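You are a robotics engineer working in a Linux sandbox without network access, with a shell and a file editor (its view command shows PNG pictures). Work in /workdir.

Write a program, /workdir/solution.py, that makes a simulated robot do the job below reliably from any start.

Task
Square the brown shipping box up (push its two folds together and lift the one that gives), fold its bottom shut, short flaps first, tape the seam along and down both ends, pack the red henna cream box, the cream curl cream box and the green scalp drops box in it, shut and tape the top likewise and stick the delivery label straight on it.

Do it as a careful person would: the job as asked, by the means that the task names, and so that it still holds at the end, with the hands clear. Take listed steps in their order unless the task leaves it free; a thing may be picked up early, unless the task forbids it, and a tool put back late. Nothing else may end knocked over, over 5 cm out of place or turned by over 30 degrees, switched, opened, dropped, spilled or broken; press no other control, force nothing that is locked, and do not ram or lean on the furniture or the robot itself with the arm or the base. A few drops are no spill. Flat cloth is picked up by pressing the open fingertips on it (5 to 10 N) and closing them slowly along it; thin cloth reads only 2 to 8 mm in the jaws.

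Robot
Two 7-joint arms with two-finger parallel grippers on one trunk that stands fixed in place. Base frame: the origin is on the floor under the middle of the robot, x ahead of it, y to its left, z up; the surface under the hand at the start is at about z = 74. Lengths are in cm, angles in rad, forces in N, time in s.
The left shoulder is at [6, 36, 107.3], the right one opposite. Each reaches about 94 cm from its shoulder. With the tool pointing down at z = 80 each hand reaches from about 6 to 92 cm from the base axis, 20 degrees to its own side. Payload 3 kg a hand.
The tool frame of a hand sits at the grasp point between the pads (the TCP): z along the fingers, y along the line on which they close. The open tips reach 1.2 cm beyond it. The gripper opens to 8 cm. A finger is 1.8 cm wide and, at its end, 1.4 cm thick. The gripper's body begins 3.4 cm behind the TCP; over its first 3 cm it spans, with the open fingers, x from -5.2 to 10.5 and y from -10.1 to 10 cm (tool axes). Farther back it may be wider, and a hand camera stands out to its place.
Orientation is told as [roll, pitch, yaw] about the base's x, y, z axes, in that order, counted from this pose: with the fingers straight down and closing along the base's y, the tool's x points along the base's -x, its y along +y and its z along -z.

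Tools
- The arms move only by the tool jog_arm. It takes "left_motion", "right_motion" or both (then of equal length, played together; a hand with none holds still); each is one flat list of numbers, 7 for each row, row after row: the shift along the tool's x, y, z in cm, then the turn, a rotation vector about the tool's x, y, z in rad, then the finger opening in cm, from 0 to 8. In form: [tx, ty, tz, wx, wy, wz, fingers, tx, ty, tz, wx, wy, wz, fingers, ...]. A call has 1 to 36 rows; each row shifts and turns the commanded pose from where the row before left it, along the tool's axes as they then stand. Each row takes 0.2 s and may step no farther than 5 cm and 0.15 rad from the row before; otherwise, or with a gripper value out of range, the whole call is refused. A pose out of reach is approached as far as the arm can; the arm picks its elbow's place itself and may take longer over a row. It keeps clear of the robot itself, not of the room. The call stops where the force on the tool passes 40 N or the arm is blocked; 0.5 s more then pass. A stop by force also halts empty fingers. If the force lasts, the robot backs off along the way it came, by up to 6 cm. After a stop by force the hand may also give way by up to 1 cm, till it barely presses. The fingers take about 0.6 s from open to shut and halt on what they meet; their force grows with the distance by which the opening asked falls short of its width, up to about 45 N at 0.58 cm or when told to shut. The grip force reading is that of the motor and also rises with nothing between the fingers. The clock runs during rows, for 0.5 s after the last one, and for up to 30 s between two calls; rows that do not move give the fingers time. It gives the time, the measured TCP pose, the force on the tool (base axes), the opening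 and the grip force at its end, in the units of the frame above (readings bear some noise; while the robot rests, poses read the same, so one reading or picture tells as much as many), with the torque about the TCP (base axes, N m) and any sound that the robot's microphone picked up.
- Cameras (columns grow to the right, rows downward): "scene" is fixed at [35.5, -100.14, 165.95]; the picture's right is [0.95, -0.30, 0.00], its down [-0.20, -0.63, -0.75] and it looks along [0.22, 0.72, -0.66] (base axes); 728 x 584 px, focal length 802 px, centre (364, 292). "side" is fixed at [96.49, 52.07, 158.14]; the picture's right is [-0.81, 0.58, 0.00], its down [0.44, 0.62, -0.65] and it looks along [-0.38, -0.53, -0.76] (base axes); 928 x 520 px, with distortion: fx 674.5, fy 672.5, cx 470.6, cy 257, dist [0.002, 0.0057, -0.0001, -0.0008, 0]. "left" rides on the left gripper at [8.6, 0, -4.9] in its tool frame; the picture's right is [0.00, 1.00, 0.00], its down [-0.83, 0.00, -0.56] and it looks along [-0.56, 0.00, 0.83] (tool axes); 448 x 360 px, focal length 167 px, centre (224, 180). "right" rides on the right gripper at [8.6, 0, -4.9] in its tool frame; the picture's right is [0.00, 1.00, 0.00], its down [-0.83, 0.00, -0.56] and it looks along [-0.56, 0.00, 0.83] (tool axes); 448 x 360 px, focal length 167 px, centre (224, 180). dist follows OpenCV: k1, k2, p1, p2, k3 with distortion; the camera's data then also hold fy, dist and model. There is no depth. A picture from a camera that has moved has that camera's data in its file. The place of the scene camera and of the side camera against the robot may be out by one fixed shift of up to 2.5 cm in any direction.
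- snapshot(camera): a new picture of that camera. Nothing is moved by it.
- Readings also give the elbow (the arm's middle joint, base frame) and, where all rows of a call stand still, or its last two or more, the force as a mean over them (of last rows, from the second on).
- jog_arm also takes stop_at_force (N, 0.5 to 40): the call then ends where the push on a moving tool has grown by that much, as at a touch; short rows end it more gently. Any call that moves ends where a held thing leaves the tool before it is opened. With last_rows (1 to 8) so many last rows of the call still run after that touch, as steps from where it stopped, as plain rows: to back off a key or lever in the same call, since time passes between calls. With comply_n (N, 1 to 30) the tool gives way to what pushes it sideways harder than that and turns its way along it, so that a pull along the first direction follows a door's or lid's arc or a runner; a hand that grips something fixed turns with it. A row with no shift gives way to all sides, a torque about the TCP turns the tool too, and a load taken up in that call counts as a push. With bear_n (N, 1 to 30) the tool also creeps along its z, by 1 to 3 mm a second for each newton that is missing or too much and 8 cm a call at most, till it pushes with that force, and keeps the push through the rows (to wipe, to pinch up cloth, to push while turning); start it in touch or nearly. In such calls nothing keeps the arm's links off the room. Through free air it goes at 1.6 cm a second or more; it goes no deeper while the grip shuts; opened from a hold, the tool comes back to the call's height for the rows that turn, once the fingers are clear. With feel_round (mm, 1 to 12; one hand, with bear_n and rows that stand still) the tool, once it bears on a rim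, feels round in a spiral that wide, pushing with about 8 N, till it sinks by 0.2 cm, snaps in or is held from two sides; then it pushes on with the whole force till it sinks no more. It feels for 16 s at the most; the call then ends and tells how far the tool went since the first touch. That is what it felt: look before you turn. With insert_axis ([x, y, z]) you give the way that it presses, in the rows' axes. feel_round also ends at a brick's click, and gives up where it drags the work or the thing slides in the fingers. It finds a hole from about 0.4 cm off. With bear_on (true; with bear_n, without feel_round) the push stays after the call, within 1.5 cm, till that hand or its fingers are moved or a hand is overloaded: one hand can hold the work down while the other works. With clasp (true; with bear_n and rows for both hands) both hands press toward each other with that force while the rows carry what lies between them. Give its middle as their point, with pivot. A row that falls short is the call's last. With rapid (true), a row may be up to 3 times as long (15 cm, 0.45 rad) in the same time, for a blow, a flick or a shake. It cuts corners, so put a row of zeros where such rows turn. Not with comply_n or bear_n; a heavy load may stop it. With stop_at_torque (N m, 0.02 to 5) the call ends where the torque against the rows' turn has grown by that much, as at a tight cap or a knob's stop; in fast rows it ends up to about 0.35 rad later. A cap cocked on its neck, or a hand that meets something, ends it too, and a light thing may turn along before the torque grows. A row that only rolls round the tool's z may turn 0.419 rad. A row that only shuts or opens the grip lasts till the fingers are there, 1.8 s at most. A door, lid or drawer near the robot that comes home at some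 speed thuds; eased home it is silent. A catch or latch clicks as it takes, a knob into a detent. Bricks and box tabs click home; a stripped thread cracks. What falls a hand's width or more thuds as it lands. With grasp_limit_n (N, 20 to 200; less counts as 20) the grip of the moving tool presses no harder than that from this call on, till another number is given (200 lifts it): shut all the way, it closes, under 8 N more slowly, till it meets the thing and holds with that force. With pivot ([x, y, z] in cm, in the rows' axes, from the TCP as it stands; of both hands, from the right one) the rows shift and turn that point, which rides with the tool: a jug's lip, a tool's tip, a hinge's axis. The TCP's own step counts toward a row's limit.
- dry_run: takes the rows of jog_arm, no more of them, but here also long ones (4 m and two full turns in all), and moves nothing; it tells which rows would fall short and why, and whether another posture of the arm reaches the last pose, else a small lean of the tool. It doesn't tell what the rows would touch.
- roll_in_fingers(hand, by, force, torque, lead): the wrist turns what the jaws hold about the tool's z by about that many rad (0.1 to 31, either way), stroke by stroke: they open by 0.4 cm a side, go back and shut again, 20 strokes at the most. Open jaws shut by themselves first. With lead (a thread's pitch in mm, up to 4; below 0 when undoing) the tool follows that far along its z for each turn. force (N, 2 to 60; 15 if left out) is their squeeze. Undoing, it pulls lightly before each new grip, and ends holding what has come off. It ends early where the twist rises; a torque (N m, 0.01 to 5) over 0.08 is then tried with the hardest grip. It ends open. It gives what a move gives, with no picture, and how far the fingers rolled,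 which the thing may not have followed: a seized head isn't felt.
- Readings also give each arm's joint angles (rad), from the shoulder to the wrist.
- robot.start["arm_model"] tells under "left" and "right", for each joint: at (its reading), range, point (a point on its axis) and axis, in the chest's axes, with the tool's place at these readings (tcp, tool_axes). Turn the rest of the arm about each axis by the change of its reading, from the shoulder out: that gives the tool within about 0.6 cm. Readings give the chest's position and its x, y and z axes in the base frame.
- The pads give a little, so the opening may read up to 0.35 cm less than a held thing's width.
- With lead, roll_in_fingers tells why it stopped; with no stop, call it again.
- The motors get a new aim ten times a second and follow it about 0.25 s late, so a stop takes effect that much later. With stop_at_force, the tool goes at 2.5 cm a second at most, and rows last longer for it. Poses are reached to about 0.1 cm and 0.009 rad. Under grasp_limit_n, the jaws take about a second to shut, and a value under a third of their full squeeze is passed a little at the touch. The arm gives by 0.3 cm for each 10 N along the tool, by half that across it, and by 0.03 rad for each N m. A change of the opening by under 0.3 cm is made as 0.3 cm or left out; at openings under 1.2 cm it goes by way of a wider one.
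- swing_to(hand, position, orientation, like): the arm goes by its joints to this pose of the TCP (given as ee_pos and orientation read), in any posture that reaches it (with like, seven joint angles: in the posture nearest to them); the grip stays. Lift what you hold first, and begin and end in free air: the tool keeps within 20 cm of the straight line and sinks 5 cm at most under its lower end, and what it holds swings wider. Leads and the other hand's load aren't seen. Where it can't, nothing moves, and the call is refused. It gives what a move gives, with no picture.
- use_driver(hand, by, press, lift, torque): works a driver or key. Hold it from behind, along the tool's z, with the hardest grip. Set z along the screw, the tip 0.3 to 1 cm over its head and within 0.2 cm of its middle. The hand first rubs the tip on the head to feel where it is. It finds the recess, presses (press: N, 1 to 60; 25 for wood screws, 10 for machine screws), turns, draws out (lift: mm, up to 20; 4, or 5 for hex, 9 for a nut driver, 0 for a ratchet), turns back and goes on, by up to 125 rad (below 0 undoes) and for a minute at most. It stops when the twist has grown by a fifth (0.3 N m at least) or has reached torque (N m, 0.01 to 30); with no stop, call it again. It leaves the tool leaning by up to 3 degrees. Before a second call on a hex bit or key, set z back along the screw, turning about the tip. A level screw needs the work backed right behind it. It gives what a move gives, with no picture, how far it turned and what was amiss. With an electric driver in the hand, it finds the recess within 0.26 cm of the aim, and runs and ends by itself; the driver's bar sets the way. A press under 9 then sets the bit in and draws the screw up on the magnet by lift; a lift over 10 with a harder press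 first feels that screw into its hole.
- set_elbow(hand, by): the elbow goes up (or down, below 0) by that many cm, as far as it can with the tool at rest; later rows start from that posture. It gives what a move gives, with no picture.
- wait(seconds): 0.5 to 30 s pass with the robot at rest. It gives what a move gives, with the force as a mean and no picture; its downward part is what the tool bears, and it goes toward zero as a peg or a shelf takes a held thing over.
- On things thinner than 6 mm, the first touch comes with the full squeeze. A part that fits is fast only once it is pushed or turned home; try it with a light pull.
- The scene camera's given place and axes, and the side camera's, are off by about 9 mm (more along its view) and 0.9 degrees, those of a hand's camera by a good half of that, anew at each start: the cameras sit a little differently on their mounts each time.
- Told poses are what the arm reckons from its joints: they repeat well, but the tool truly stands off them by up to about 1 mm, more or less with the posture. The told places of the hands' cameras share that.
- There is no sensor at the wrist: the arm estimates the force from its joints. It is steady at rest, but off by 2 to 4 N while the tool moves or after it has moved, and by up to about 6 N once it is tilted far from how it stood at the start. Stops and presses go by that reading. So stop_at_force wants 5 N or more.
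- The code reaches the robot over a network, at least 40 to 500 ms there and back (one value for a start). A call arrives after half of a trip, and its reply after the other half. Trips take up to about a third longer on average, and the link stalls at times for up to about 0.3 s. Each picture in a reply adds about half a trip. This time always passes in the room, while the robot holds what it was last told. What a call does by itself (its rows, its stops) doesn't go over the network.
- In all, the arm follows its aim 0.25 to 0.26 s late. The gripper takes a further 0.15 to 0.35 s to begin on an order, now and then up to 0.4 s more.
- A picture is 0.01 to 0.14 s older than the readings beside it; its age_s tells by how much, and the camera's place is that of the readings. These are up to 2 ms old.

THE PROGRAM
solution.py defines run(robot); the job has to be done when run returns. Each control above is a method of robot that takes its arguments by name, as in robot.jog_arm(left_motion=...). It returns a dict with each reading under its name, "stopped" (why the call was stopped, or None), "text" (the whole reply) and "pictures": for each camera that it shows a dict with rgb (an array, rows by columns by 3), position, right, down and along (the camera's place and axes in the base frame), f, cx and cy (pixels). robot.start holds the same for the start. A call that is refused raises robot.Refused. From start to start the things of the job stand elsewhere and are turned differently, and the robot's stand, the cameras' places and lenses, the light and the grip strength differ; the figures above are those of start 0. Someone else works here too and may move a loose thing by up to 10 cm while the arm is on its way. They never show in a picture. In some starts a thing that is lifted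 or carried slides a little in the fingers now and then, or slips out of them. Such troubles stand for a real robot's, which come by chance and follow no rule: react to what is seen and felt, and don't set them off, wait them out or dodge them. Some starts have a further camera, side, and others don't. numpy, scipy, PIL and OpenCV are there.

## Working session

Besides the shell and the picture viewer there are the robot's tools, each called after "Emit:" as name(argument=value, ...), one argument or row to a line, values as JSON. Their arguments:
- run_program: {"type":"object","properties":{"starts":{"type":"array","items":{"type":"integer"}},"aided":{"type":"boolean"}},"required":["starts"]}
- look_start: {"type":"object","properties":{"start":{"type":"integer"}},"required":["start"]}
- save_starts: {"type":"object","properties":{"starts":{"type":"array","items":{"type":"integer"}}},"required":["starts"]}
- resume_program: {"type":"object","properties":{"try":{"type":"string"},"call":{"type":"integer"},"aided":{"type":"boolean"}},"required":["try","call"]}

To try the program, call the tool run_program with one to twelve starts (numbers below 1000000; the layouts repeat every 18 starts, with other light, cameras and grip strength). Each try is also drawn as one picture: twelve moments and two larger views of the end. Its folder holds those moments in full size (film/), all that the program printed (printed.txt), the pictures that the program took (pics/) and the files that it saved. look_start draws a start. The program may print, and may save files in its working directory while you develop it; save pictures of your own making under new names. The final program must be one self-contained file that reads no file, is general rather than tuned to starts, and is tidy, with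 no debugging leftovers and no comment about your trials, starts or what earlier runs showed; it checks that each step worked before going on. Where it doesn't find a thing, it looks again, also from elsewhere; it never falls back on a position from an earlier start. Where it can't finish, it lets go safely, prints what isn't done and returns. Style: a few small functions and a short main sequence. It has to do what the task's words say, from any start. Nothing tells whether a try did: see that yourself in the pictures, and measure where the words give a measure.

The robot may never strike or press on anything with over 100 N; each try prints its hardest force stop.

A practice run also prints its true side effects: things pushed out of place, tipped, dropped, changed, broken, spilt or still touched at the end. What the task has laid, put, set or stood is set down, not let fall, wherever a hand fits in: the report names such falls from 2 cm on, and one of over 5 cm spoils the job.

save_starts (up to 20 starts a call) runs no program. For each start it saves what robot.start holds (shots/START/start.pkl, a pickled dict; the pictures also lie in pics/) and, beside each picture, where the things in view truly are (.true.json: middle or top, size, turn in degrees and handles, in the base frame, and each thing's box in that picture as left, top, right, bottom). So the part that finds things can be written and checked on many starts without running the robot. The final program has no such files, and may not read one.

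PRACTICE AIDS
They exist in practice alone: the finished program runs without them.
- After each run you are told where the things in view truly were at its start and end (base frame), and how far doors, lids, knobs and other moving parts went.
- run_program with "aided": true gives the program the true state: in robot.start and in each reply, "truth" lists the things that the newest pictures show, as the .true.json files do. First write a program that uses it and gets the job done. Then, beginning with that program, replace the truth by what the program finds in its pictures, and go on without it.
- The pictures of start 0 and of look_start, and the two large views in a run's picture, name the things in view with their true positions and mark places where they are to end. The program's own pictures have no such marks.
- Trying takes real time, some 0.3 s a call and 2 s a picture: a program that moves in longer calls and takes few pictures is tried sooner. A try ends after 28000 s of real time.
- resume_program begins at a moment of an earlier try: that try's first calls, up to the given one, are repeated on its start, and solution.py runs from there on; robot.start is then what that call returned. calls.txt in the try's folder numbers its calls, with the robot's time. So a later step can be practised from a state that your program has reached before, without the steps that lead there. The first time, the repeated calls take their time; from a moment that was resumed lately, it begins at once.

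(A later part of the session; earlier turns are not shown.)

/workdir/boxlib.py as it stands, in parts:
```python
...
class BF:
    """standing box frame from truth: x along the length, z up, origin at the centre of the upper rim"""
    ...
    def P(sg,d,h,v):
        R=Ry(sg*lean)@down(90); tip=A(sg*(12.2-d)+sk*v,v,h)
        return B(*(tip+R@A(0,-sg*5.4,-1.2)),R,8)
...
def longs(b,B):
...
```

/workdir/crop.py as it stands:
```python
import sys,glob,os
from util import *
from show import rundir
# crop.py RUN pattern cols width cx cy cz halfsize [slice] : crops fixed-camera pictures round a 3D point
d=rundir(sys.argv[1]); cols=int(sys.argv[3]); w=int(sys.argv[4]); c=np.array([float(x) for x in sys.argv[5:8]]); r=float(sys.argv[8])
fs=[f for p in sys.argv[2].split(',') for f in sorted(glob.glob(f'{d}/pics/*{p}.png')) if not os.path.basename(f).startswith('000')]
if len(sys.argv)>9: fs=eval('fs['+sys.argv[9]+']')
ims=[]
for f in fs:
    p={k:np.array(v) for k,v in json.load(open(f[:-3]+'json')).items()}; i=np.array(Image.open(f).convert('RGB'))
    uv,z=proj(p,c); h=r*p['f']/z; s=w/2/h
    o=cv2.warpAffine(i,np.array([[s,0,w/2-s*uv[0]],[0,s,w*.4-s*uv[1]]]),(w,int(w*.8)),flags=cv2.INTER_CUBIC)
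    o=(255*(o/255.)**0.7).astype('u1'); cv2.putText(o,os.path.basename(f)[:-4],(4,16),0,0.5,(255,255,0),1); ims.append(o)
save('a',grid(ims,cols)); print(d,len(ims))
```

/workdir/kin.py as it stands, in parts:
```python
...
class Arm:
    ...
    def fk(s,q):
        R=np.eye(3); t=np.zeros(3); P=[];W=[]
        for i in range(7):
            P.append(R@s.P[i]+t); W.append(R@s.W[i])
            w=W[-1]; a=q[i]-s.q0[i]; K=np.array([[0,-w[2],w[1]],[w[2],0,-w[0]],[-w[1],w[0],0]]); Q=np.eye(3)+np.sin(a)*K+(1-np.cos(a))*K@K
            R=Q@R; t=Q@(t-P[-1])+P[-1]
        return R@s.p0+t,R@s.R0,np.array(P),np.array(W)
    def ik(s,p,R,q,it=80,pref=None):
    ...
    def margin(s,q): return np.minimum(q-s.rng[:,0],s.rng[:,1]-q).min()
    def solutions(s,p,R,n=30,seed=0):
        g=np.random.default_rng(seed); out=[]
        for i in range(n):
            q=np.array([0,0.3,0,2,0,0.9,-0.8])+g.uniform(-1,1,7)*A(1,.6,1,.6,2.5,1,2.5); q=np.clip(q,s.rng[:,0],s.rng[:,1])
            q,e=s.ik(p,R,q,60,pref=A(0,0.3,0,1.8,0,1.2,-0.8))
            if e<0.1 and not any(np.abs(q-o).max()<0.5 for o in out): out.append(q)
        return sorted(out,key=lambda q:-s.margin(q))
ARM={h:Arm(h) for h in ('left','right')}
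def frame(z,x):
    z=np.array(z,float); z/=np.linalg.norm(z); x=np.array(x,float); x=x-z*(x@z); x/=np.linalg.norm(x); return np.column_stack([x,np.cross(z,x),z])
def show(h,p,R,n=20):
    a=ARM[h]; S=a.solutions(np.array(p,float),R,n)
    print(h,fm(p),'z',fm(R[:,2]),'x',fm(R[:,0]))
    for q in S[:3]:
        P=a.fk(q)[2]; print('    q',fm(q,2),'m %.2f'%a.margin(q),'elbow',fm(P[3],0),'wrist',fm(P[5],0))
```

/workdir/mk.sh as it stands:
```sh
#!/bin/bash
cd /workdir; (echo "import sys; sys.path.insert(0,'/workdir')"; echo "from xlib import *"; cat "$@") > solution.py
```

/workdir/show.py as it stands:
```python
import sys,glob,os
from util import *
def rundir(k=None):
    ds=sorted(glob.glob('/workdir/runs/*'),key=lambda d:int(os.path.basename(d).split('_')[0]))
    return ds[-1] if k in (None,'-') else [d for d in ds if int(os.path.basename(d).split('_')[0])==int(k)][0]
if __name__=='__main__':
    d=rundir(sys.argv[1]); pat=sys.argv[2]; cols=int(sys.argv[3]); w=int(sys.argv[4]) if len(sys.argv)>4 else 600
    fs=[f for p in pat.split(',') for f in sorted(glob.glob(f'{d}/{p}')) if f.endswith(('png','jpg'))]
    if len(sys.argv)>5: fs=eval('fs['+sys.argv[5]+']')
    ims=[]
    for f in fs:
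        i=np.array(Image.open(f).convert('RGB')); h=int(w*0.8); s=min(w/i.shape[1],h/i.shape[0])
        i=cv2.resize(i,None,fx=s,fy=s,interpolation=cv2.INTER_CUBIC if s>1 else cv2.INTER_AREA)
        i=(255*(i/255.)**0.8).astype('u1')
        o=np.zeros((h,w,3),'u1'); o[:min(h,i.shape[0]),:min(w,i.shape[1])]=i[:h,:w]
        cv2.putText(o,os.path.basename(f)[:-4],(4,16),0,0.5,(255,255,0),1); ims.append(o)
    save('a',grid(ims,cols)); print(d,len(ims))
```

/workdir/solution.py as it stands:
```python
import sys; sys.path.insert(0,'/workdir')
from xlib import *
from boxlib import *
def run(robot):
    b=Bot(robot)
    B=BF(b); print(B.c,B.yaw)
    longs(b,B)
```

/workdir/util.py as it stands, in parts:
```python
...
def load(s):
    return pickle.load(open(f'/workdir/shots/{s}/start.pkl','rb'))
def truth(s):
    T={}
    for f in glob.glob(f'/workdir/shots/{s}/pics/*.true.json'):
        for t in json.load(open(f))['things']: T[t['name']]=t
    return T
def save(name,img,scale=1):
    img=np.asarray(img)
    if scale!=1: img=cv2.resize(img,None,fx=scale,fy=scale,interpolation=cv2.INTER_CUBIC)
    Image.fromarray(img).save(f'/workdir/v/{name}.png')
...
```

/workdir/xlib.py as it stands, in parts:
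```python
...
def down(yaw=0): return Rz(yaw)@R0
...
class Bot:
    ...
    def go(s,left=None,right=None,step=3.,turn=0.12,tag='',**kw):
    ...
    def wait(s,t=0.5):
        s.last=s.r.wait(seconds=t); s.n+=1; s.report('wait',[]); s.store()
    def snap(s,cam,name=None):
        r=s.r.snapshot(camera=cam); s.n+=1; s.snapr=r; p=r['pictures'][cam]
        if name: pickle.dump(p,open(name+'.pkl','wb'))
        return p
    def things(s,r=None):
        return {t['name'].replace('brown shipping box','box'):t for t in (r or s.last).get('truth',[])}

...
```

```bash
cd /workdir
python3 show.py 23 'pics/*right.png,pics/*side.png' 3 520; python3 - <<'E'
from util import *
print(load(5)['pictures'].keys())
for k,v in truth(5).items():
    if 'gun' in k: print(v)
E
```

```text
/workdir/runs/023_start5 3
dict_keys(['scene', 'right', 'left', 'side'])
```

View /workdir/v/a.png

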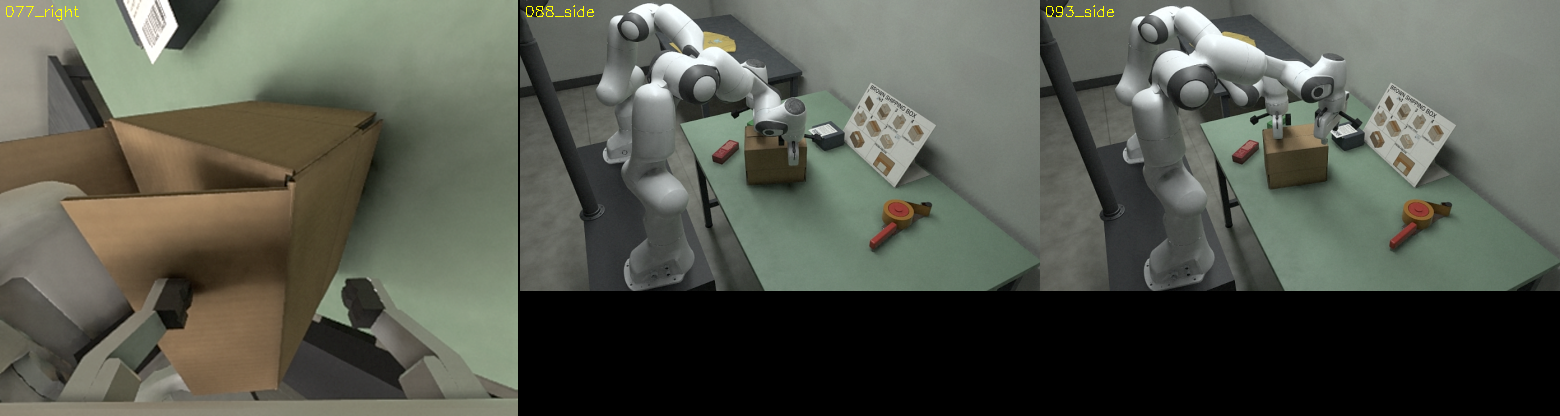

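```bash
cd /workdir; cat >> boxlib.py <<'E'
ROLLER=A(-19.5,-3.4,0)
def G(B,x,z,lean,y=0):
    R=Ry(-lean)@frame((0,1,0),(0,0,1))
    return B(*(A(x,y,z)-R@ROLLER),R)
def getgun(b,c=(82.2,-55.4),yaw=16):
    H=A(*c,76.9)+Rz(yaw)@A(-9.36,-1.67,0); p=H+Rz(yaw)@A(4,0,0); b.mem['gun']=(p,yaw)
    b.go(right=[(p+A(-5,5,28),down(yaw),6),(p+A(0,0,8),),(p,)],step=4); b.go(right=(None,None,0)); b.wait()
    b.go(right=[(p+A(0,0,10),),(A(66,-48,118),down(10))])
E
cat > e1.py <<'E'
from boxlib import *
def run(robot):
    b=Bot(robot)
    B=BF(b); print(B.c,B.yaw); b.mem['B']=B.c,B.yaw
    b.go(left=b.rel('left',0,0,-0.35),step=0.3)
    getgun(b)
    b.go(right=[(A(72,-38,122),G(B,0,0,0)[1]),G(B,17,4,0),G(B,15,-5,0)])
    b.snap('right'); b.snap('side'); b.snap('scene')
    b.go(right=G(B,12.5,-5,0),stop_at_force=6); b.wait()
    b.snap('right'); b.snap('scene'); b.wait()
E
./mk.sh e1.py
```

```text
(no output)
```

Emit:
resume_program(
  try="023_start5",
  call=67,
  aided=true,
)

```text
start 5: the program ran to its end; ended at 165 s after 14 calls; force stops 0; side effects: order carton back bottom is still touched; order carton front bottom is still touched; order gun is still touched; picture: runs/024_start5/film.png
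truly, at the start (base frame, cm): brown shipping box middle [61.1, -17.3, 74.2], turned -90.0 degrees; red henna cream box middle [50.0, 9.5, 75.8], turned 6.0 degrees; brown shipping box inside top [56.6, -17.3, 82.8], turned -90.0 degrees; cream curl cream box middle [69.6, 15.2, 75.9], turned 118.0 degrees; green scalp drops box middle [64.3, 30.7, 75.8], turned 115.0 degrees; delivery label middle [85.9, 1.9, 81.5], turned -88.0 degrees; brown shipping box left bottom flap middle [52.0, -13.9, 74.9], turned to 0.0 degrees (shut 90.0, open 0.0); brown shipping box front bottom flap middle [51.7, -17.4, 74.2], turned to 0.0 degrees (shut 90.0, open 0.0); brown shipping box left wall middle [61.0, -13.8, 74.9], turned to 2.0 degrees (shut 90.0, open 0.0); brown shipping box back bottom flap middle [51.8, -34.4, 75.2], turned to 0.0 degrees (shut 90.0, open 0.0); brown shipping box left top flap middle [70.0, -13.7, 74.9], turned to 0.0 degrees (shut 90.0, open 0.0); brown shipping box back wall middle [61.2, -34.3, 75.2], turned to 178.0 degrees (shut 90.0, open 0.0); brown shipping box front top flap middle [70.5, -17.2, 74.2], turned to 0.0 degrees (shut 90.0, open 0.0); brown shipping box right bottom flap middle [52.2, -37.9, 74.5], turned to -0.0 degrees (shut 90.0, open 0.0); brown shipping box right wall middle [61.2, -37.8, 74.5], turned to 2.0 degrees (shut 90.0, open 0.0); brown shipping box back top flap middle [70.6, -34.2, 75.2], turned to 0.0 degrees (shut 90.0, open 0.0)
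truly, at the end (base frame, cm): brown shipping box middle [53.9, -17.1, 87.6], turned -13.0 degrees; red henna cream box middle [41.7, 13.4, 75.8], turned -53.0 degrees; brown shipping box inside top [55.9, -8.6, 92.1], turned -13.0 degrees; cream curl cream box middle [69.6, 15.2, 75.9], turned 118.0 degrees; green scalp drops box middle [64.3, 30.7, 75.8], turned 115.0 degrees; delivery label middle [85.9, 1.9, 81.5], turned -88.0 degrees; brown shipping box left bottom flap middle [48.5, -7.1, 92.3], turned to 89.7 degrees (shut 90.0, open 0.0); brown shipping box back bottom flap middle [57.5, -4.5, 92.8], turned to 88.3 degrees (shut 90.0, open 0.0); red tape gun middle [73.9, -13.1, 101.5], turned -20.0 degrees; brown shipping box front bottom flap middle [54.9, -12.9, 92.8], turned to 88.2 degrees (shut 90.0, open 0.0); brown shipping box left wall middle [44.4, -5.9, 87.6], turned to 87.7 degrees (shut 90.0, open 0.0); brown shipping box back wall middle [58.5, -0.3, 87.6], turned to 92.3 degrees (shut 90.0, open 0.0); brown shipping box right bottom flap middle [63.9, -10.4, 92.3], turned to 89.7 degrees (shut 90.0, open 0.0); brown shipping box left top flap middle [44.4, -5.9, 78.6], turned to 0.0 degrees (shut 90.0, open 0.0); brown shipping box back top flap middle [58.5, -0.3, 78.3], turned to -0.2 degrees (shut 90.0, open 0.0); brown shipping box right wall middle [68.1, -11.5, 87.6], turned to 87.7 degrees (shut 90.0, open 0.0)
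truly, parts that move: brown shipping box left bottom flap turns from 90 (shut) to 0 (open) degrees: 0 at the start, 0 to 90.9 on the way, 89.7 at the end; brown shipping box front bottom flap turns from 90 (shut) to 0 (open) degrees: 0 at the start, -1.3 to 90.3 on the way, 88.2 at the end; brown shipping box left wall turns from 90 (shut) to 0 (open) degrees: 2 at the start, 2 to 87.9 on the way, 87.7 at the end; brown shipping box back bottom flap turns from 90 (shut) to 0 (open) degrees: 0 at the start, -6.4 to 90 on the way, 88.3 at the end; brown shipping box left top flap turns from 90 (shut) to 0 (open) degrees: 0 at the start, 0 to 0 on the way, 0 at the end; brown shipping box back wall turns from 90 (shut) to 0 (open) degrees: 178 at the start, 92.1 to 178 on the way, 92.3 at the end; brown shipping box front top flap turns from 90 (shut) to 0 (open) degrees: 0 at the start, -1.9 to 7.7 on the way, 4.4 at the end; brown shipping box right bottom flap turns from 90 (shut) to 0 (open) degrees: -0 at the start, -0 to 93.2 on the way, 89.7 at the end
resumed state at call 67
[56.2  -8.65 92.65] -13.0
#68  |l 50.7,-5.1,94.1 e 0,-0.1,0.4 a1 F -2,-0,9 g3.0  || W=88 bb=90 fb=90 ft=5 lb=90 rb=90 B 53.9,-17.0,87.6 y-13 t90
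#69  |r 77.4,-58.5,77.0 e -0.1,0,0.1 a0 F -1,0,-0 g6.0  || W=88 bb=90 fb=90 ft=5 lb=90 rb=90 B 53.9,-17.0,87.6 y-13 t90
#70  |r 77.3,-58.5,76.9 e -0.2,0,0 a0 F -1,1,-0 g2.2  || W=88 bb=90 fb=90 ft=5 lb=90 rb=90 B 53.9,-17.0,87.6 y-13 t90
#71 wait  || W=88 bb=90 fb=90 ft=5 lb=90 rb=90 B 53.9,-17.0,87.6 y-13 t90
#72  |r 66.0,-48.0,118.0 e 0,0,0 a1 F -0,1,-5 g2.2  || W=88 bb=90 fb=90 ft=5 lb=90 rb=90 B 53.9,-17.0,87.6 y-13 t90
#73  |r 74.0,-12.8,107.0 e -0.2,-0.1,-0.2 a0 F 1,2,-3 g2.2  || W=88 bb=90 fb=90 ft=4 lb=90 rb=90 B 53.9,-17.0,87.6 y-13 t90
#77  |r 72.0,-12.5,107.1 e 0.3,-0.3,-0.1 a2 F 0,1,-4 g2.2 stopped in row 1 (right hand): F changed by as much as was asked || W=88 bb=88 fb=88 lb=90 rb=90 B 53.9,-17.1,87.6 y-13 t90
#78 wait  || W=88 bb=88 fb=88 lb=90 rb=90 B 53.9,-17.1,87.6 y-13 t90
#81 wait  || W=88 bb=88 fb=88 lb=90 rb=90 B 53.9,-17.1,87.6 y-13 t90
```

```bash
cd /workdir; python3 show.py 24 'pics/*right.png' 2 500 -2: ; cp v/a.png v/b.png;  python3 crop.py 24 scene,side 3 500 68 -11 93 20; python3 -c "
from util import *
a=np.array(Image.open('v/a.png'));b=np.array(Image.open('v/b.png'))
save('a',np.vstack([a,np.pad(b,((0,0),(0,a.shape[1]-b.shape[1]),(0,0)))]))"
```

```text
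/workdir/runs/024_start5 2
/workdir/runs/024_start5 3
```

View /workdir/v/a.png

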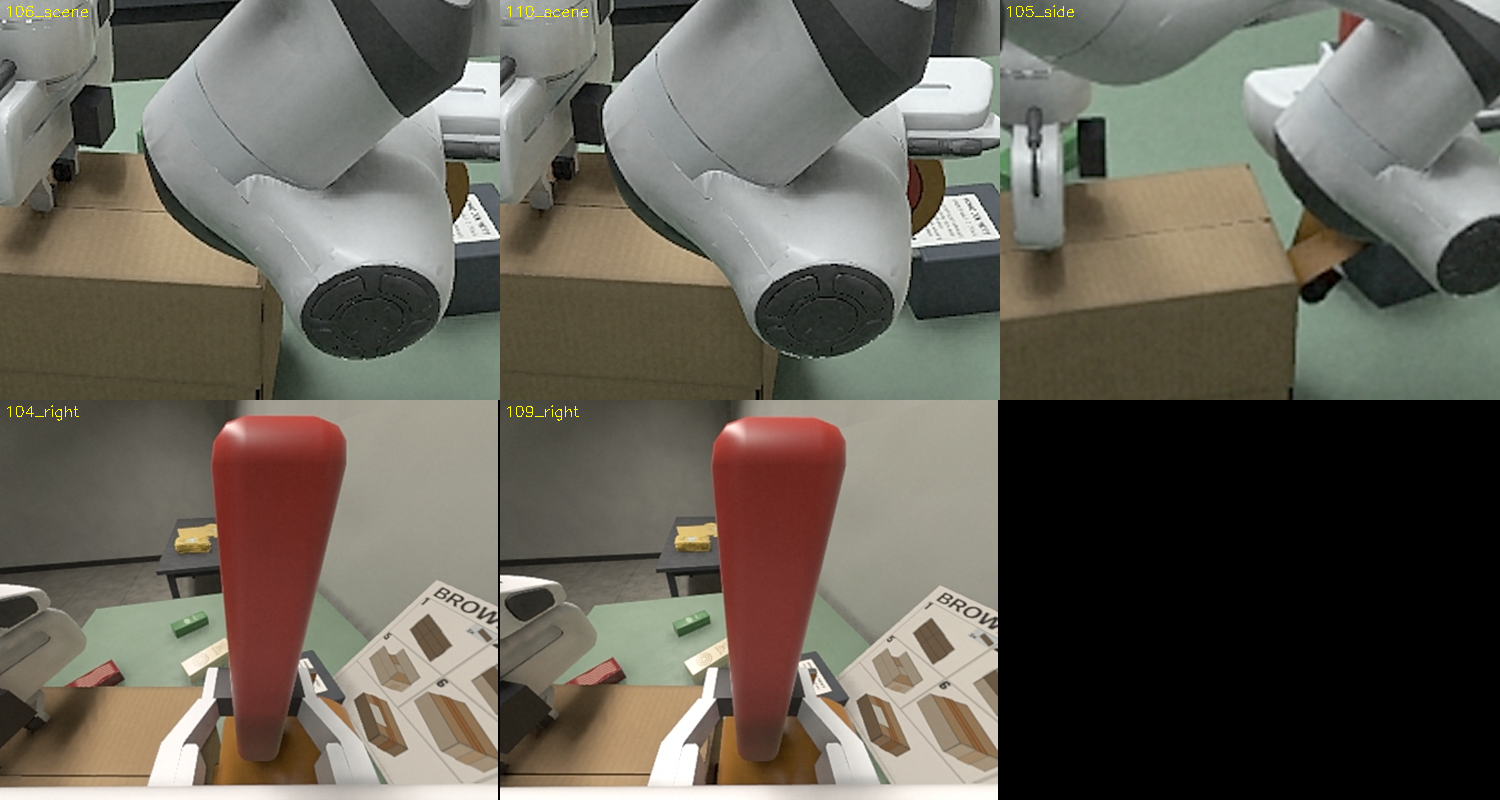

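```bash
cd /workdir; cat > e1.py <<'E'
from boxlib import *
def run(robot):
    b=Bot(robot)
    B=BF(b); print(B.c,B.yaw)
    b.go(right=G(B,12.6,-5,0),step=0.5); print([l for l in b.last['text'].split('\n') if 'torque' in l])
    for x,z,l in ((12.6,-2.5,0),(12.6,0,0),(12.5,0.8,0),(11.8,1.15,0),(9.5,1.15,-5),(7,1.15,-10),(5,1.15,-15)):
        b.go(right=G(B,x,z,l),step=0.7)
    b.snap('right'); b.snap('side'); b.snap('scene'); b.snap('left'); b.wait()
    print(b.things().keys())
E
./mk.sh e1.py
```

```text
(no output)
```

Emit:
resume_program(
  try="024_start5",
  call=81,
  aided=true,
)

```text
start 5: the program ran to its end; ended at 179 s after 13 calls; force stops 0; side effects: order carton back bottom is still touched; order carton front bottom is still touched; order gun is still touched; picture: runs/025_start5/film.png
truly, at the start (base frame, cm): brown shipping box middle [61.1, -17.3, 74.2], turned -90.0 degrees; red henna cream box middle [50.0, 9.5, 75.8], turned 6.0 degrees; brown shipping box inside top [56.6, -17.3, 82.8], turned -90.0 degrees; cream curl cream box middle [69.6, 15.2, 75.9], turned 118.0 degrees; green scalp drops box middle [64.3, 30.7, 75.8], turned 115.0 degrees; delivery label middle [85.9, 1.9, 81.5], turned -88.0 degrees; brown shipping box left bottom flap middle [52.0, -13.9, 74.9], turned to 0.0 degrees (shut 90.0, open 0.0); brown shipping box front bottom flap middle [51.7, -17.4, 74.2], turned to 0.0 degrees (shut 90.0, open 0.0); brown shipping box left wall middle [61.0, -13.8, 74.9], turned to 2.0 degrees (shut 90.0, open 0.0); brown shipping box back bottom flap middle [51.8, -34.4, 75.2], turned to 0.0 degrees (shut 90.0, open 0.0); brown shipping box left top flap middle [70.0, -13.7, 74.9], turned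 to 0.0 degrees (shut 90.0, open 0.0); brown shipping box back wall middle [61.2, -34.3, 75.2], turned to 178.0 degrees (shut 90.0, open 0.0); brown shipping box front top flap middle [70.5, -17.2, 74.2], turned to 0.0 degrees (shut 90.0, open 0.0); brown shipping box right bottom flap middle [52.2, -37.9, 74.5], turned to -0.0 degrees (shut 90.0, open 0.0); brown shipping box right wall middle [61.2, -37.8, 74.5], turned to 2.0 degrees (shut 90.0, open 0.0); brown shipping box back top flap middle [70.6, -34.2, 75.2], turned to 0.0 degrees (shut 90.0, open 0.0)
truly, at the end (base frame, cm): brown shipping box middle [53.4, -16.9, 87.6], turned -13.0 degrees; red henna cream box middle [41.7, 13.4, 75.8], turned -53.0 degrees; brown shipping box inside top [55.3, -8.5, 92.1], turned -13.0 degrees; cream curl cream box middle [69.6, 15.2, 75.9], turned 118.0 degrees; green scalp drops box middle [64.3, 30.7, 75.8], turned 115.0 degrees; delivery label middle [85.9, 1.9, 81.5], turned -88.0 degrees; brown shipping box left bottom flap middle [47.6, -6.7, 92.3], turned to 89.7 degrees (shut 90.0, open 0.0); brown shipping box back bottom flap middle [56.3, -4.2, 92.8], turned to 88.7 degrees (shut 90.0, open 0.0); red tape gun middle [71.6, -12.6, 107.9], turned -15.0 degrees; brown shipping box front bottom flap middle [54.3, -12.7, 92.8], turned to 88.6 degrees (shut 90.0, open 0.0); brown shipping box left wall middle [43.4, -5.8, 87.6], turned to 89.8 degrees (shut 90.0, open 0.0); brown shipping box back wall middle [57.2, 0.0, 87.6], turned to 90.2 degrees (shut 90.0, open 0.0); brown shipping box right bottom flap middle [63.0, -10.2, 92.3], turned to 89.7 degrees (shut 90.0, open 0.0); brown shipping box left top flap middle [43.4, -5.8, 78.7], turned to 0.0 degrees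 (shut 90.0, open 0.0); brown shipping box right wall middle [67.2, -11.1, 87.6], turned to 89.8 degrees (shut 90.0, open 0.0); brown shipping box front top flap middle [53.4, -16.8, 78.3], turned to 2.3 degrees (shut 90.0, open 0.0)
truly, parts that move: brown shipping box left bottom flap turns from 90 (shut) to 0 (open) degrees: 0 at the start, 0 to 89.7 on the way, 89.7 at the end; brown shipping box front bottom flap turns from 90 (shut) to 0 (open) degrees: 0 at the start, 0 to 89.8 on the way, 88.6 at the end; brown shipping box left wall turns from 90 (shut) to 0 (open) degrees: 2 at the start, 2 to 89.8 on the way, 89.8 at the end; brown shipping box back bottom flap turns from 90 (shut) to 0 (open) degrees: 0 at the start, 0 to 90 on the way, 88.7 at the end; brown shipping box left top flap turns from 90 (shut) to 0 (open) degrees: 0 at the start, 0 to 0 on the way, 0 at the end; brown shipping box back wall turns from 90 (shut) to 0 (open) degrees: 178 at the start, 90.2 to 178 on the way, 90.2 at the end; brown shipping box front top flap turns from 90 (shut) to 0 (open) degrees: 0 at the start, 0 to 4.7 on the way, 2.3 at the end; brown shipping box right bottom flap turns from 90 (shut) to 0 (open) degrees: -0 at the start, -0 to 90 on the way, 89.7 at the end
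resumed state at call 81
[56.2  -8.7  92.65] -13.0
#82  |r 71.9,-12.5,107.3 e 0.1,-0.2,0.1 a2 F 4,-1,-6 g2.2  || W=88 bb=88 fb=88 ft=4 lb=90 rb=90 B 53.9,-17.1,87.6 y-13 t90
['left_ft_torque: [0.07, 0.09, -0.22]', 'right_ft_torque: [0.37, -0.91, -0.2]']
#83  |r 71.9,-12.4,109.7 e 0.1,-0.1,0.1 a2 F 4,-0,-5 g2.2 heard: rip || W=88 bb=88 fb=88 ft=4 lb=90 rb=90 B 53.9,-17.1,87.6 y-13 t90
#84  |r 71.9,-12.5,112.1 e 0.1,-0.2,0 a2 F 5,-0,-6 g2.2 heard: rip || W=88 bb=88 fb=88 ft=4 lb=90 rb=90 B 53.9,-17.1,87.6 y-13 t90
#85  |r 71.8,-12.4,113.0 e 0.1,-0.1,0.1 a1 F 2,0,-4 g2.2 heard: rip || W=88 bb=88 fb=88 ft=4 lb=90 rb=90 B 53.9,-17.1,87.6 y-13 t90
#86  |r 71.2,-12.3,113.4 e 0.2,-0.2,0.1 a2 F 6,-1,-4 g2.2  || W=88 bb=88 fb=88 ft=4 lb=90 rb=90 B 53.8,-17.1,87.6 y-13 t90
#87  |r 70.7,-12.2,113.3 e 0.2,-0.2,0.4 a3 F 8,-0,-1 g2.3  || W=90 bb=89 fb=89 ft=2 lb=90 rb=90 B 53.5,-17.0,87.6 y-13 t90
#88  |r 69.9,-12.0,113.4 e 0.3,-0.2,0.9 a4 F 10,-2,13 g2.5  || W=90 bb=89 fb=89 ft=2 lb=90 rb=90 B 53.4,-17.0,87.6 y-13 t90
#89  |r 69.5,-11.9,113.2 e 0.3,-0.2,1.5 a4 F 12,-1,21 g2.8  || W=90 bb=89 fb=89 ft=2 lb=90 rb=90 B 53.4,-16.9,87.6 y-13 t90
#94 wait  || W=90 bb=89 fb=89 ft=2 lb=90 rb=90 B 53.4,-16.9,87.6 y-13 t90
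dict_keys(['box', 'red henna cream box', 'box inside', 'cream curl cream box', 'green scalp drops box', 'delivery label', 'box left bottom flap', 'box back bottom flap', 'red tape gun', 'box front bottom flap', 'box left wall', 'box back wall', 'box right bottom flap', 'box left top flap', 'box right wall', 'box front top flap'])
```

```bash
cd /workdir; python3 show.py 25 'pics/*right.png' 1 500 -1: ; cp v/a.png v/b.png;  python3 crop.py 25 scene,side 2 500 68 -11 95 14; python3 -c "
from util import *
a=np.array(Image.open('v/a.png'));b=np.array(Image.open('v/b.png'))
save('a',np.hstack([a,b]))"; grep -l "gun" runs/025_start5/* 2>/dev/null | head; ls runs/010_start0/pics runs/009_start0/pics
```

```text
/workdir/runs/025_start5 1
/workdir/runs/025_start5 2
runs/025_start5/printed.txt
runs/009_start0/pics:
000_left.json
000_left.png
000_right.json
000_right.png
000_scene.json
000_scene.png
000_side.json
000_side.png
008_side.json
008_side.png
009_right.json
009_right.png
012_side.json
012_side.png
016_side.json
016_side.png
017_right.json
017_right.png
018_scene.json
018_scene.png

runs/010_start0/pics:
000_left.json
000_left.png
000_right.json
000_right.png
000_scene.json
000_scene.png
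000_side.json
000_side.png
008_side.json
008_side.png
009_scene.json
009_scene.png
010_left.json
010_left.png
011_right.json
011_right.png
021_side.json
021_side.png
022_scene.json
022_scene.png
024_side.json
024_side.png
025_scene.json
025_scene.png
```

View /workdir/v/a.png

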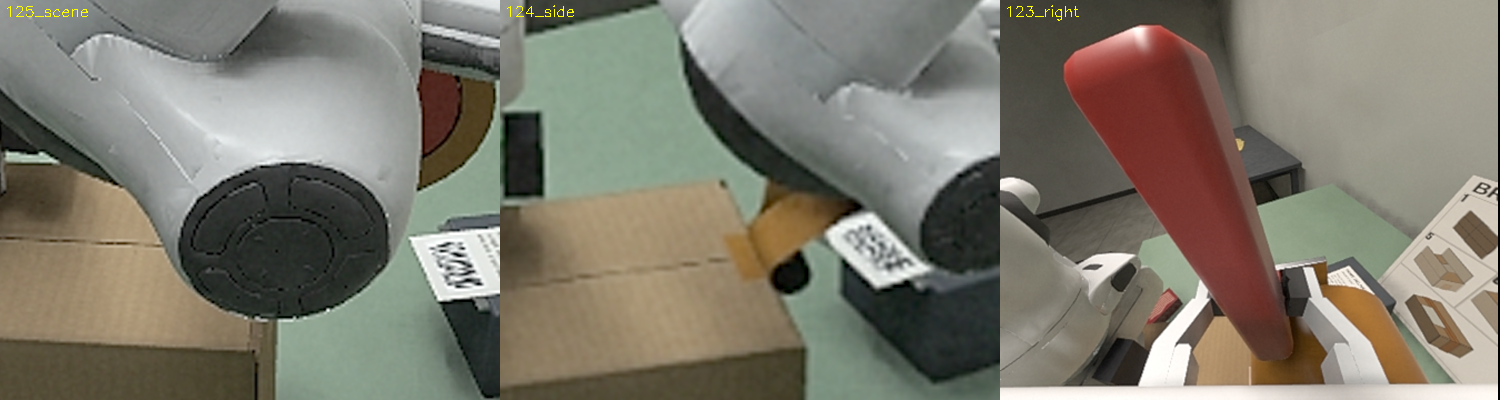

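```bash
cd /workdir
sed -i "s/ g{L\[h+'_finger_gap'\]:.1f}\"/ g{L[h+'_finger_gap']:.1f}\"+(f\" T {fm(L[h+'_ft_torque'],2)}\" if getattr(s,'tq',0) else '')/" xlib.py
cat > e1.py <<'E'
from boxlib import *
def run(robot):
    b=Bot(robot); b.tq=1
    B=BF(b); print(B.c,B.yaw)
    for x,z,l in ((13,-5,0),(13,-2,0),(13,0.6,0),(12.9,1.3,0),(12.5,1.7,0),(11.8,1.7,0),(11,1.45,0),(10,1.3,-3),(8,1.25,-8),(6,1.25,-14),(4.5,1.25,-20)):
        b.go(right=G(B,x,z,l),step=0.7)
        if b.last['right_finger_gap']>2.4: break
    b.snap('side'); b.wait()
E
./mk.sh e1.py
```

```text
(no output)
```

Emit:
resume_program(
  try="024_start5",
  call=81,
  aided=true,
)

```text
start 5: the program ran to its end; ended at 180 s after 13 calls; force stops 0; side effects: order carton back bottom is still touched; order gun is still touched; picture: runs/026_start5/film.png
truly, at the start (base frame, cm): brown shipping box middle [61.1, -17.3, 74.2], turned -90.0 degrees; red henna cream box middle [50.0, 9.5, 75.8], turned 6.0 degrees; brown shipping box inside top [56.6, -17.3, 82.8], turned -90.0 degrees; cream curl cream box middle [69.6, 15.2, 75.9], turned 118.0 degrees; green scalp drops box middle [64.3, 30.7, 75.8], turned 115.0 degrees; delivery label middle [85.9, 1.9, 81.5], turned -88.0 degrees; brown shipping box left bottom flap middle [52.0, -13.9, 74.9], turned to 0.0 degrees (shut 90.0, open 0.0); brown shipping box front bottom flap middle [51.7, -17.4, 74.2], turned to 0.0 degrees (shut 90.0, open 0.0); brown shipping box left wall middle [61.0, -13.8, 74.9], turned to 2.0 degrees (shut 90.0, open 0.0); brown shipping box back bottom flap middle [51.8, -34.4, 75.2], turned to 0.0 degrees (shut 90.0, open 0.0); brown shipping box left top flap middle [70.0, -13.7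, 74.9], turned to 0.0 degrees (shut 90.0, open 0.0); brown shipping box back wall middle [61.2, -34.3, 75.2], turned to 178.0 degrees (shut 90.0, open 0.0); brown shipping box front top flap middle [70.5, -17.2, 74.2], turned to 0.0 degrees (shut 90.0, open 0.0); brown shipping box right bottom flap middle [52.2, -37.9, 74.5], turned to -0.0 degrees (shut 90.0, open 0.0); brown shipping box right wall middle [61.2, -37.8, 74.5], turned to 2.0 degrees (shut 90.0, open 0.0); brown shipping box back top flap middle [70.6, -34.2, 75.2], turned to 0.0 degrees (shut 90.0, open 0.0)
truly, at the end (base frame, cm): brown shipping box middle [53.9, -17.0, 87.6], turned -13.0 degrees; red henna cream box middle [41.7, 13.4, 75.8], turned -53.0 degrees; brown shipping box inside top [55.9, -8.6, 92.1], turned -13.0 degrees; cream curl cream box middle [69.6, 15.2, 75.9], turned 118.0 degrees; green scalp drops box middle [64.3, 30.7, 75.8], turned 115.0 degrees; delivery label middle [85.9, 1.9, 81.5], turned -88.0 degrees; brown shipping box left bottom flap middle [48.5, -7.0, 92.3], turned to 90.0 degrees (shut 90.0, open 0.0); brown shipping box back bottom flap middle [57.5, -4.5, 92.7], turned to 90.3 degrees (shut 90.0, open 0.0); red tape gun middle [69.8, -11.9, 105.5], turned 167.0 degrees; brown shipping box front bottom flap middle [54.9, -12.8, 92.7], turned to 90.3 degrees (shut 90.0, open 0.0); brown shipping box left wall middle [44.3, -5.8, 87.6], turned to 87.7 degrees (shut 90.0, open 0.0); brown shipping box back wall middle [58.5, -0.3, 87.6], turned to 92.3 degrees (shut 90.0, open 0.0); brown shipping box right bottom flap middle [63.9, -10.3, 92.3], turned to 90.0 degrees (shut 90.0, open 0.0); brown shipping box left top flap middle [44.3, -5.8, 78.7],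 turned to 0.0 degrees (shut 90.0, open 0.0); brown shipping box right wall middle [68.1, -11.4, 87.6], turned to 87.7 degrees (shut 90.0, open 0.0); brown shipping box front top flap middle [54.0, -16.8, 78.3], turned to 3.4 degrees (shut 90.0, open 0.0)
truly, parts that move: brown shipping box left bottom flap turns from 90 (shut) to 0 (open) degrees: 0 at the start, 0 to 90 on the way, 90 at the end; brown shipping box front bottom flap turns from 90 (shut) to 0 (open) degrees: 0 at the start, 0 to 90.3 on the way, 90.3 at the end; brown shipping box left wall turns from 90 (shut) to 0 (open) degrees: 2 at the start, 2 to 87.7 on the way, 87.7 at the end; brown shipping box back bottom flap turns from 90 (shut) to 0 (open) degrees: 0 at the start, 0 to 90.3 on the way, 90.3 at the end; brown shipping box left top flap turns from 90 (shut) to 0 (open) degrees: 0 at the start, 0 to 0 on the way, 0 at the end; brown shipping box back wall turns from 90 (shut) to 0 (open) degrees: 178 at the start, 92.3 to 178 on the way, 92.3 at the end; brown shipping box front top flap turns from 90 (shut) to 0 (open) degrees: 0 at the start, 0 to 4.1 on the way, 3.4 at the end; brown shipping box right bottom flap turns from 90 (shut) to 0 (open) degrees: -0 at the start, -0 to 90 on the way, 90 at the end
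resumed state at call 81
[56.2  -8.7  92.65] -13.0
#82  |r 72.2,-12.4,107.2 e 0.1,0,0 a1 F 1,1,-5 g2.2 T 0.32,-0.64,-0.34  || W=88 bb=88 fb=88 ft=4 lb=90 rb=90 B 53.9,-17.1,87.6 y-13 t90
#83  |r 72.3,-12.4,110.2 e 0.1,-0.1,0 a1 F 2,0,-5 g2.2 T 0.22,-0.75,-0.38  || W=88 bb=88 fb=88 ft=4 lb=90 rb=90 B 53.9,-17.1,87.6 y-13 t90
#84  |r 72.2,-12.4,112.9 e 0,0,0.1 a1 F 3,0,-3 g2.2 T 0.34,-0.52,-0.27  || W=88 bb=88 fb=88 ft=4 lb=90 rb=90 B 53.9,-17.1,87.6 y-13 t90
#85  |r 72.1,-12.4,113.5 e 0,0,0 a0 F 0,1,-5 g2.2 T 0.60,-0.28,-0.43  || W=88 bb=88 fb=88 ft=4 lb=90 rb=90 B 53.9,-17.1,87.6 y-13 t90
#86  |r 71.7,-12.2,113.9 e 0,0.1,0.1 a0 F 1,1,-4 g2.2 T 0.57,-0.16,-0.21  || W=88 bb=88 fb=88 ft=4 lb=90 rb=90 B 53.9,-17.1,87.6 y-13 t90
#87  |r 71.0,-12.0,114.0 e -0.1,0.1,0.1 a0 F 1,3,-2 g2.2 T 0.57,-0.39,-0.06  || W=88 bb=89 fb=89 ft=4 lb=90 rb=90 B 53.9,-17.1,87.6 y-13 t90
#88  |r 70.2,-11.9,113.9 e 0,0,0.3 a0 F 2,2,3 g2.2 T 0.61,-0.27,01 heard: rip || W=88 bb=90 fb=90 ft=4 lb=90 rb=90 B 53.9,-17.0,87.6 y-13 t90
#89  |r 70.2,-11.9,113.7 e 0,0.1,0.4 a0 F 1,1,7 g2.2 T 0.48,0.12,-0.15  || W=88 bb=90 fb=90 ft=4 lb=90 rb=90 B 53.9,-17.0,87.6 y-13 t90
#90  |r 69.9,-11.8,113.1 e 0,0.1,0.4 a1 F 0,1,4 g2.2 T 0.88,00,-0.18 heard: rip || W=88 bb=90 fb=90 ft=4 lb=90 rb=90 B 53.9,-17.0,87.6 y-13 t90
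#91  |r 69.8,-11.8,112.3 e 0,0.1,0.3 a1 F 2,2,5 g2.2 T 0.55,0.28,-0.05 heard: rip || W=88 bb=90 fb=90 ft=4 lb=90 rb=90 B 53.9,-17.0,87.6 y-13 t90
#92  |r 70.1,-11.9,111.3 e -0.1,0,0.3 a1 F 0,1,4 g2.2 T 0.71,0.51,-0.06 heard: rip || W=88 bb=90 fb=90 ft=3 lb=90 rb=90 B 53.9,-17.0,87.6 y-13 t90
#94 wait  || W=88 bb=90 fb=90 ft=3 lb=90 rb=90 B 53.9,-17.0,87.6 y-13 t90
```

```bash
cd /workdir; python3 crop.py 26 side 1 700 62 -10 95 18 -1:
```

```text
/workdir/runs/026_start5 1
```

View /workdir/v/a.png

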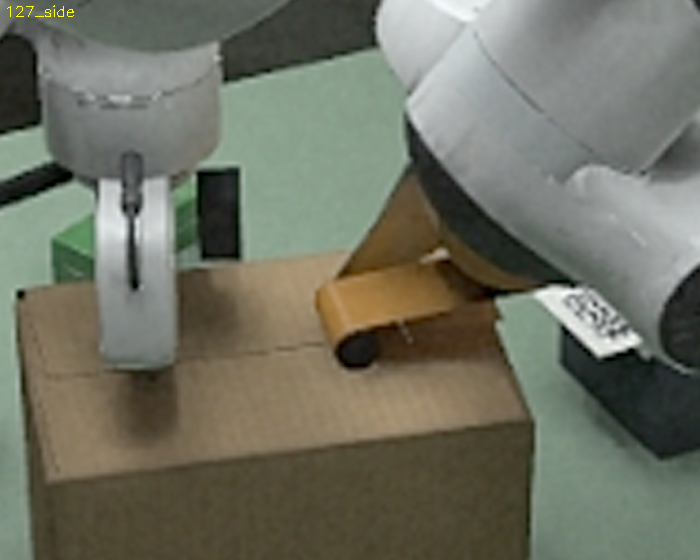

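```bash
cd /workdir
cat >> boxlib.py <<'E'
def mkB(c,yaw):
    B=BF.__new__(BF); B.c=np.array(c,float); B.yaw=yaw; B.R=Rz(yaw); return B
def track(h,q,poses,show=True):
    a=ARM[h]; ms=[]; q=np.array(q,float); p0,R0_=a.fk(q)[:2]
    for w in poses:
        p,R=w[0],w[1]; v=Rot.from_matrix(R0_.T@R).as_rotvec(); n=int(max(np.linalg.norm(p-p0)/4,np.linalg.norm(v)/.2))+1
        for k in range(1,n+1): q,e=a.ik(p0+(p-p0)*k/n,R0_@rv(v*k/n),q,14,pref=q+0.15*((a.rng.mean(1)-q)*(np.minimum(q-a.rng[:,0],a.rng[:,1]-q)<0.5)))
        p0,R0_=p,R; ms.append(a.margin(q) if e<0.3 else -e)
        if show: P=a.fk(q)[2]; print(fm(p),'q',fm(q,2),'m %.2f e %.1f'%(a.margin(q),e),'elb',fm(P[3],0),'wr',fm(P[5],0))
    return ms,q
E
python3 - <<'E'
from boxlib import *
print(ARM['right'].rng.T)
B=mkB((56.2,-8.7,92.65),-13)
p,R,_=G(B,4.5,1.25,-20); show('right',p,R)
q=ARM['right'].solutions(p,R)[0]
track('right',q,[G(B,*a) for a in ((-3,1.3,10),(-12,1.3,30),(-13.5,-4,30),(-13.5,-4,45),(-13.5,-4,60),(-13.5,-4,80))])
E
```

```text
[[-2.86234 -1.72788 -2.86234  0.10472 -2.86234 -0.57596 -3.64774]
 [ 2.86234  1.72788  2.86234  3.03687  2.86234  3.12414  2.07694]]
right 70.2,-11.9,111.1 z 0.2,1.0,0 x 0.3,-0.1,0.9
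    q -0.17,0.35,0.31,1.91,1.71,1.24,1.20 m 0.87 elbow 24,-37,134 wrist 59,-31,117
53.2,-8.0,113.7 q -0.14,-0.15,0.37,2.45,1.93,1.27,0.62 m 0.58 e 0.0 elb 9,-33,140 wr 42,-27,120
37.9,-4.5,112.5 q 04,-0.61,0.47,2.86,2.20,1.25,0.30 m 0.18 e 0.0 elb -6,-33,137 wr 27,-23,119
36.4,-4.1,107.2 q 04,-0.50,0.50,2.92,2.28,1.29,0.13 m 0.12 e 0.0 elb -3,-32,139 wr 27,-23,114
32.0,-3.1,104.8 q 0.11,-0.56,0.60,3.02,2.44,1.30,-0.17 m 0.02 e 0.0 elb -5,-33,138 wr 22,-22,112
28.2,-2.2,101.3 q 0.21,-0.50,0.65,3.04,2.60,1.31,-0.55 m 0.00 e 4.5 elb -4,-33,138 wr 20,-20,110
24.9,-1.5,95.4 q 0.19,-0.21,0.72,3.04,2.69,1.44,-1.18 m 0.00 e 5.6 elb 4,-31,140 wr 19,-20,105
```

```bash
cd /workdir; cat > e1.py <<'E'
from boxlib import *
def run(robot):
    b=Bot(robot); b.tq=1
    B=BF(b); print(B.c,B.yaw)
    RL=Rx(-30)@down(-90)
    b.go(left=[B(-6.5,0,5),B(-8,12,10,Rx(-15)@down(-45),0),B(-3,10,5,RL),B(-3,7.4,2.5,RL)])
    b.go(left=B(-3,7.4,-0.5),stop_at_force=12)
    for x,z,l in ((0,1.25,-10),(-6,1.25,8),(-11.5,1.25,25),(-12.6,1.2,30),(-13,0.7,33),(-12.9,0,36),(-12.7,-1.5,38),(-12.7,-3,38),(-12.7,-4.5,38)):
        b.go(right=G(B,x,z,l),step=1)
        if b.last['right_finger_gap']>2.5: break
    b.snap('side'); b.snap('scene'); b.wait()
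E
./mk.sh e1.py
```

```text
(no output)
```

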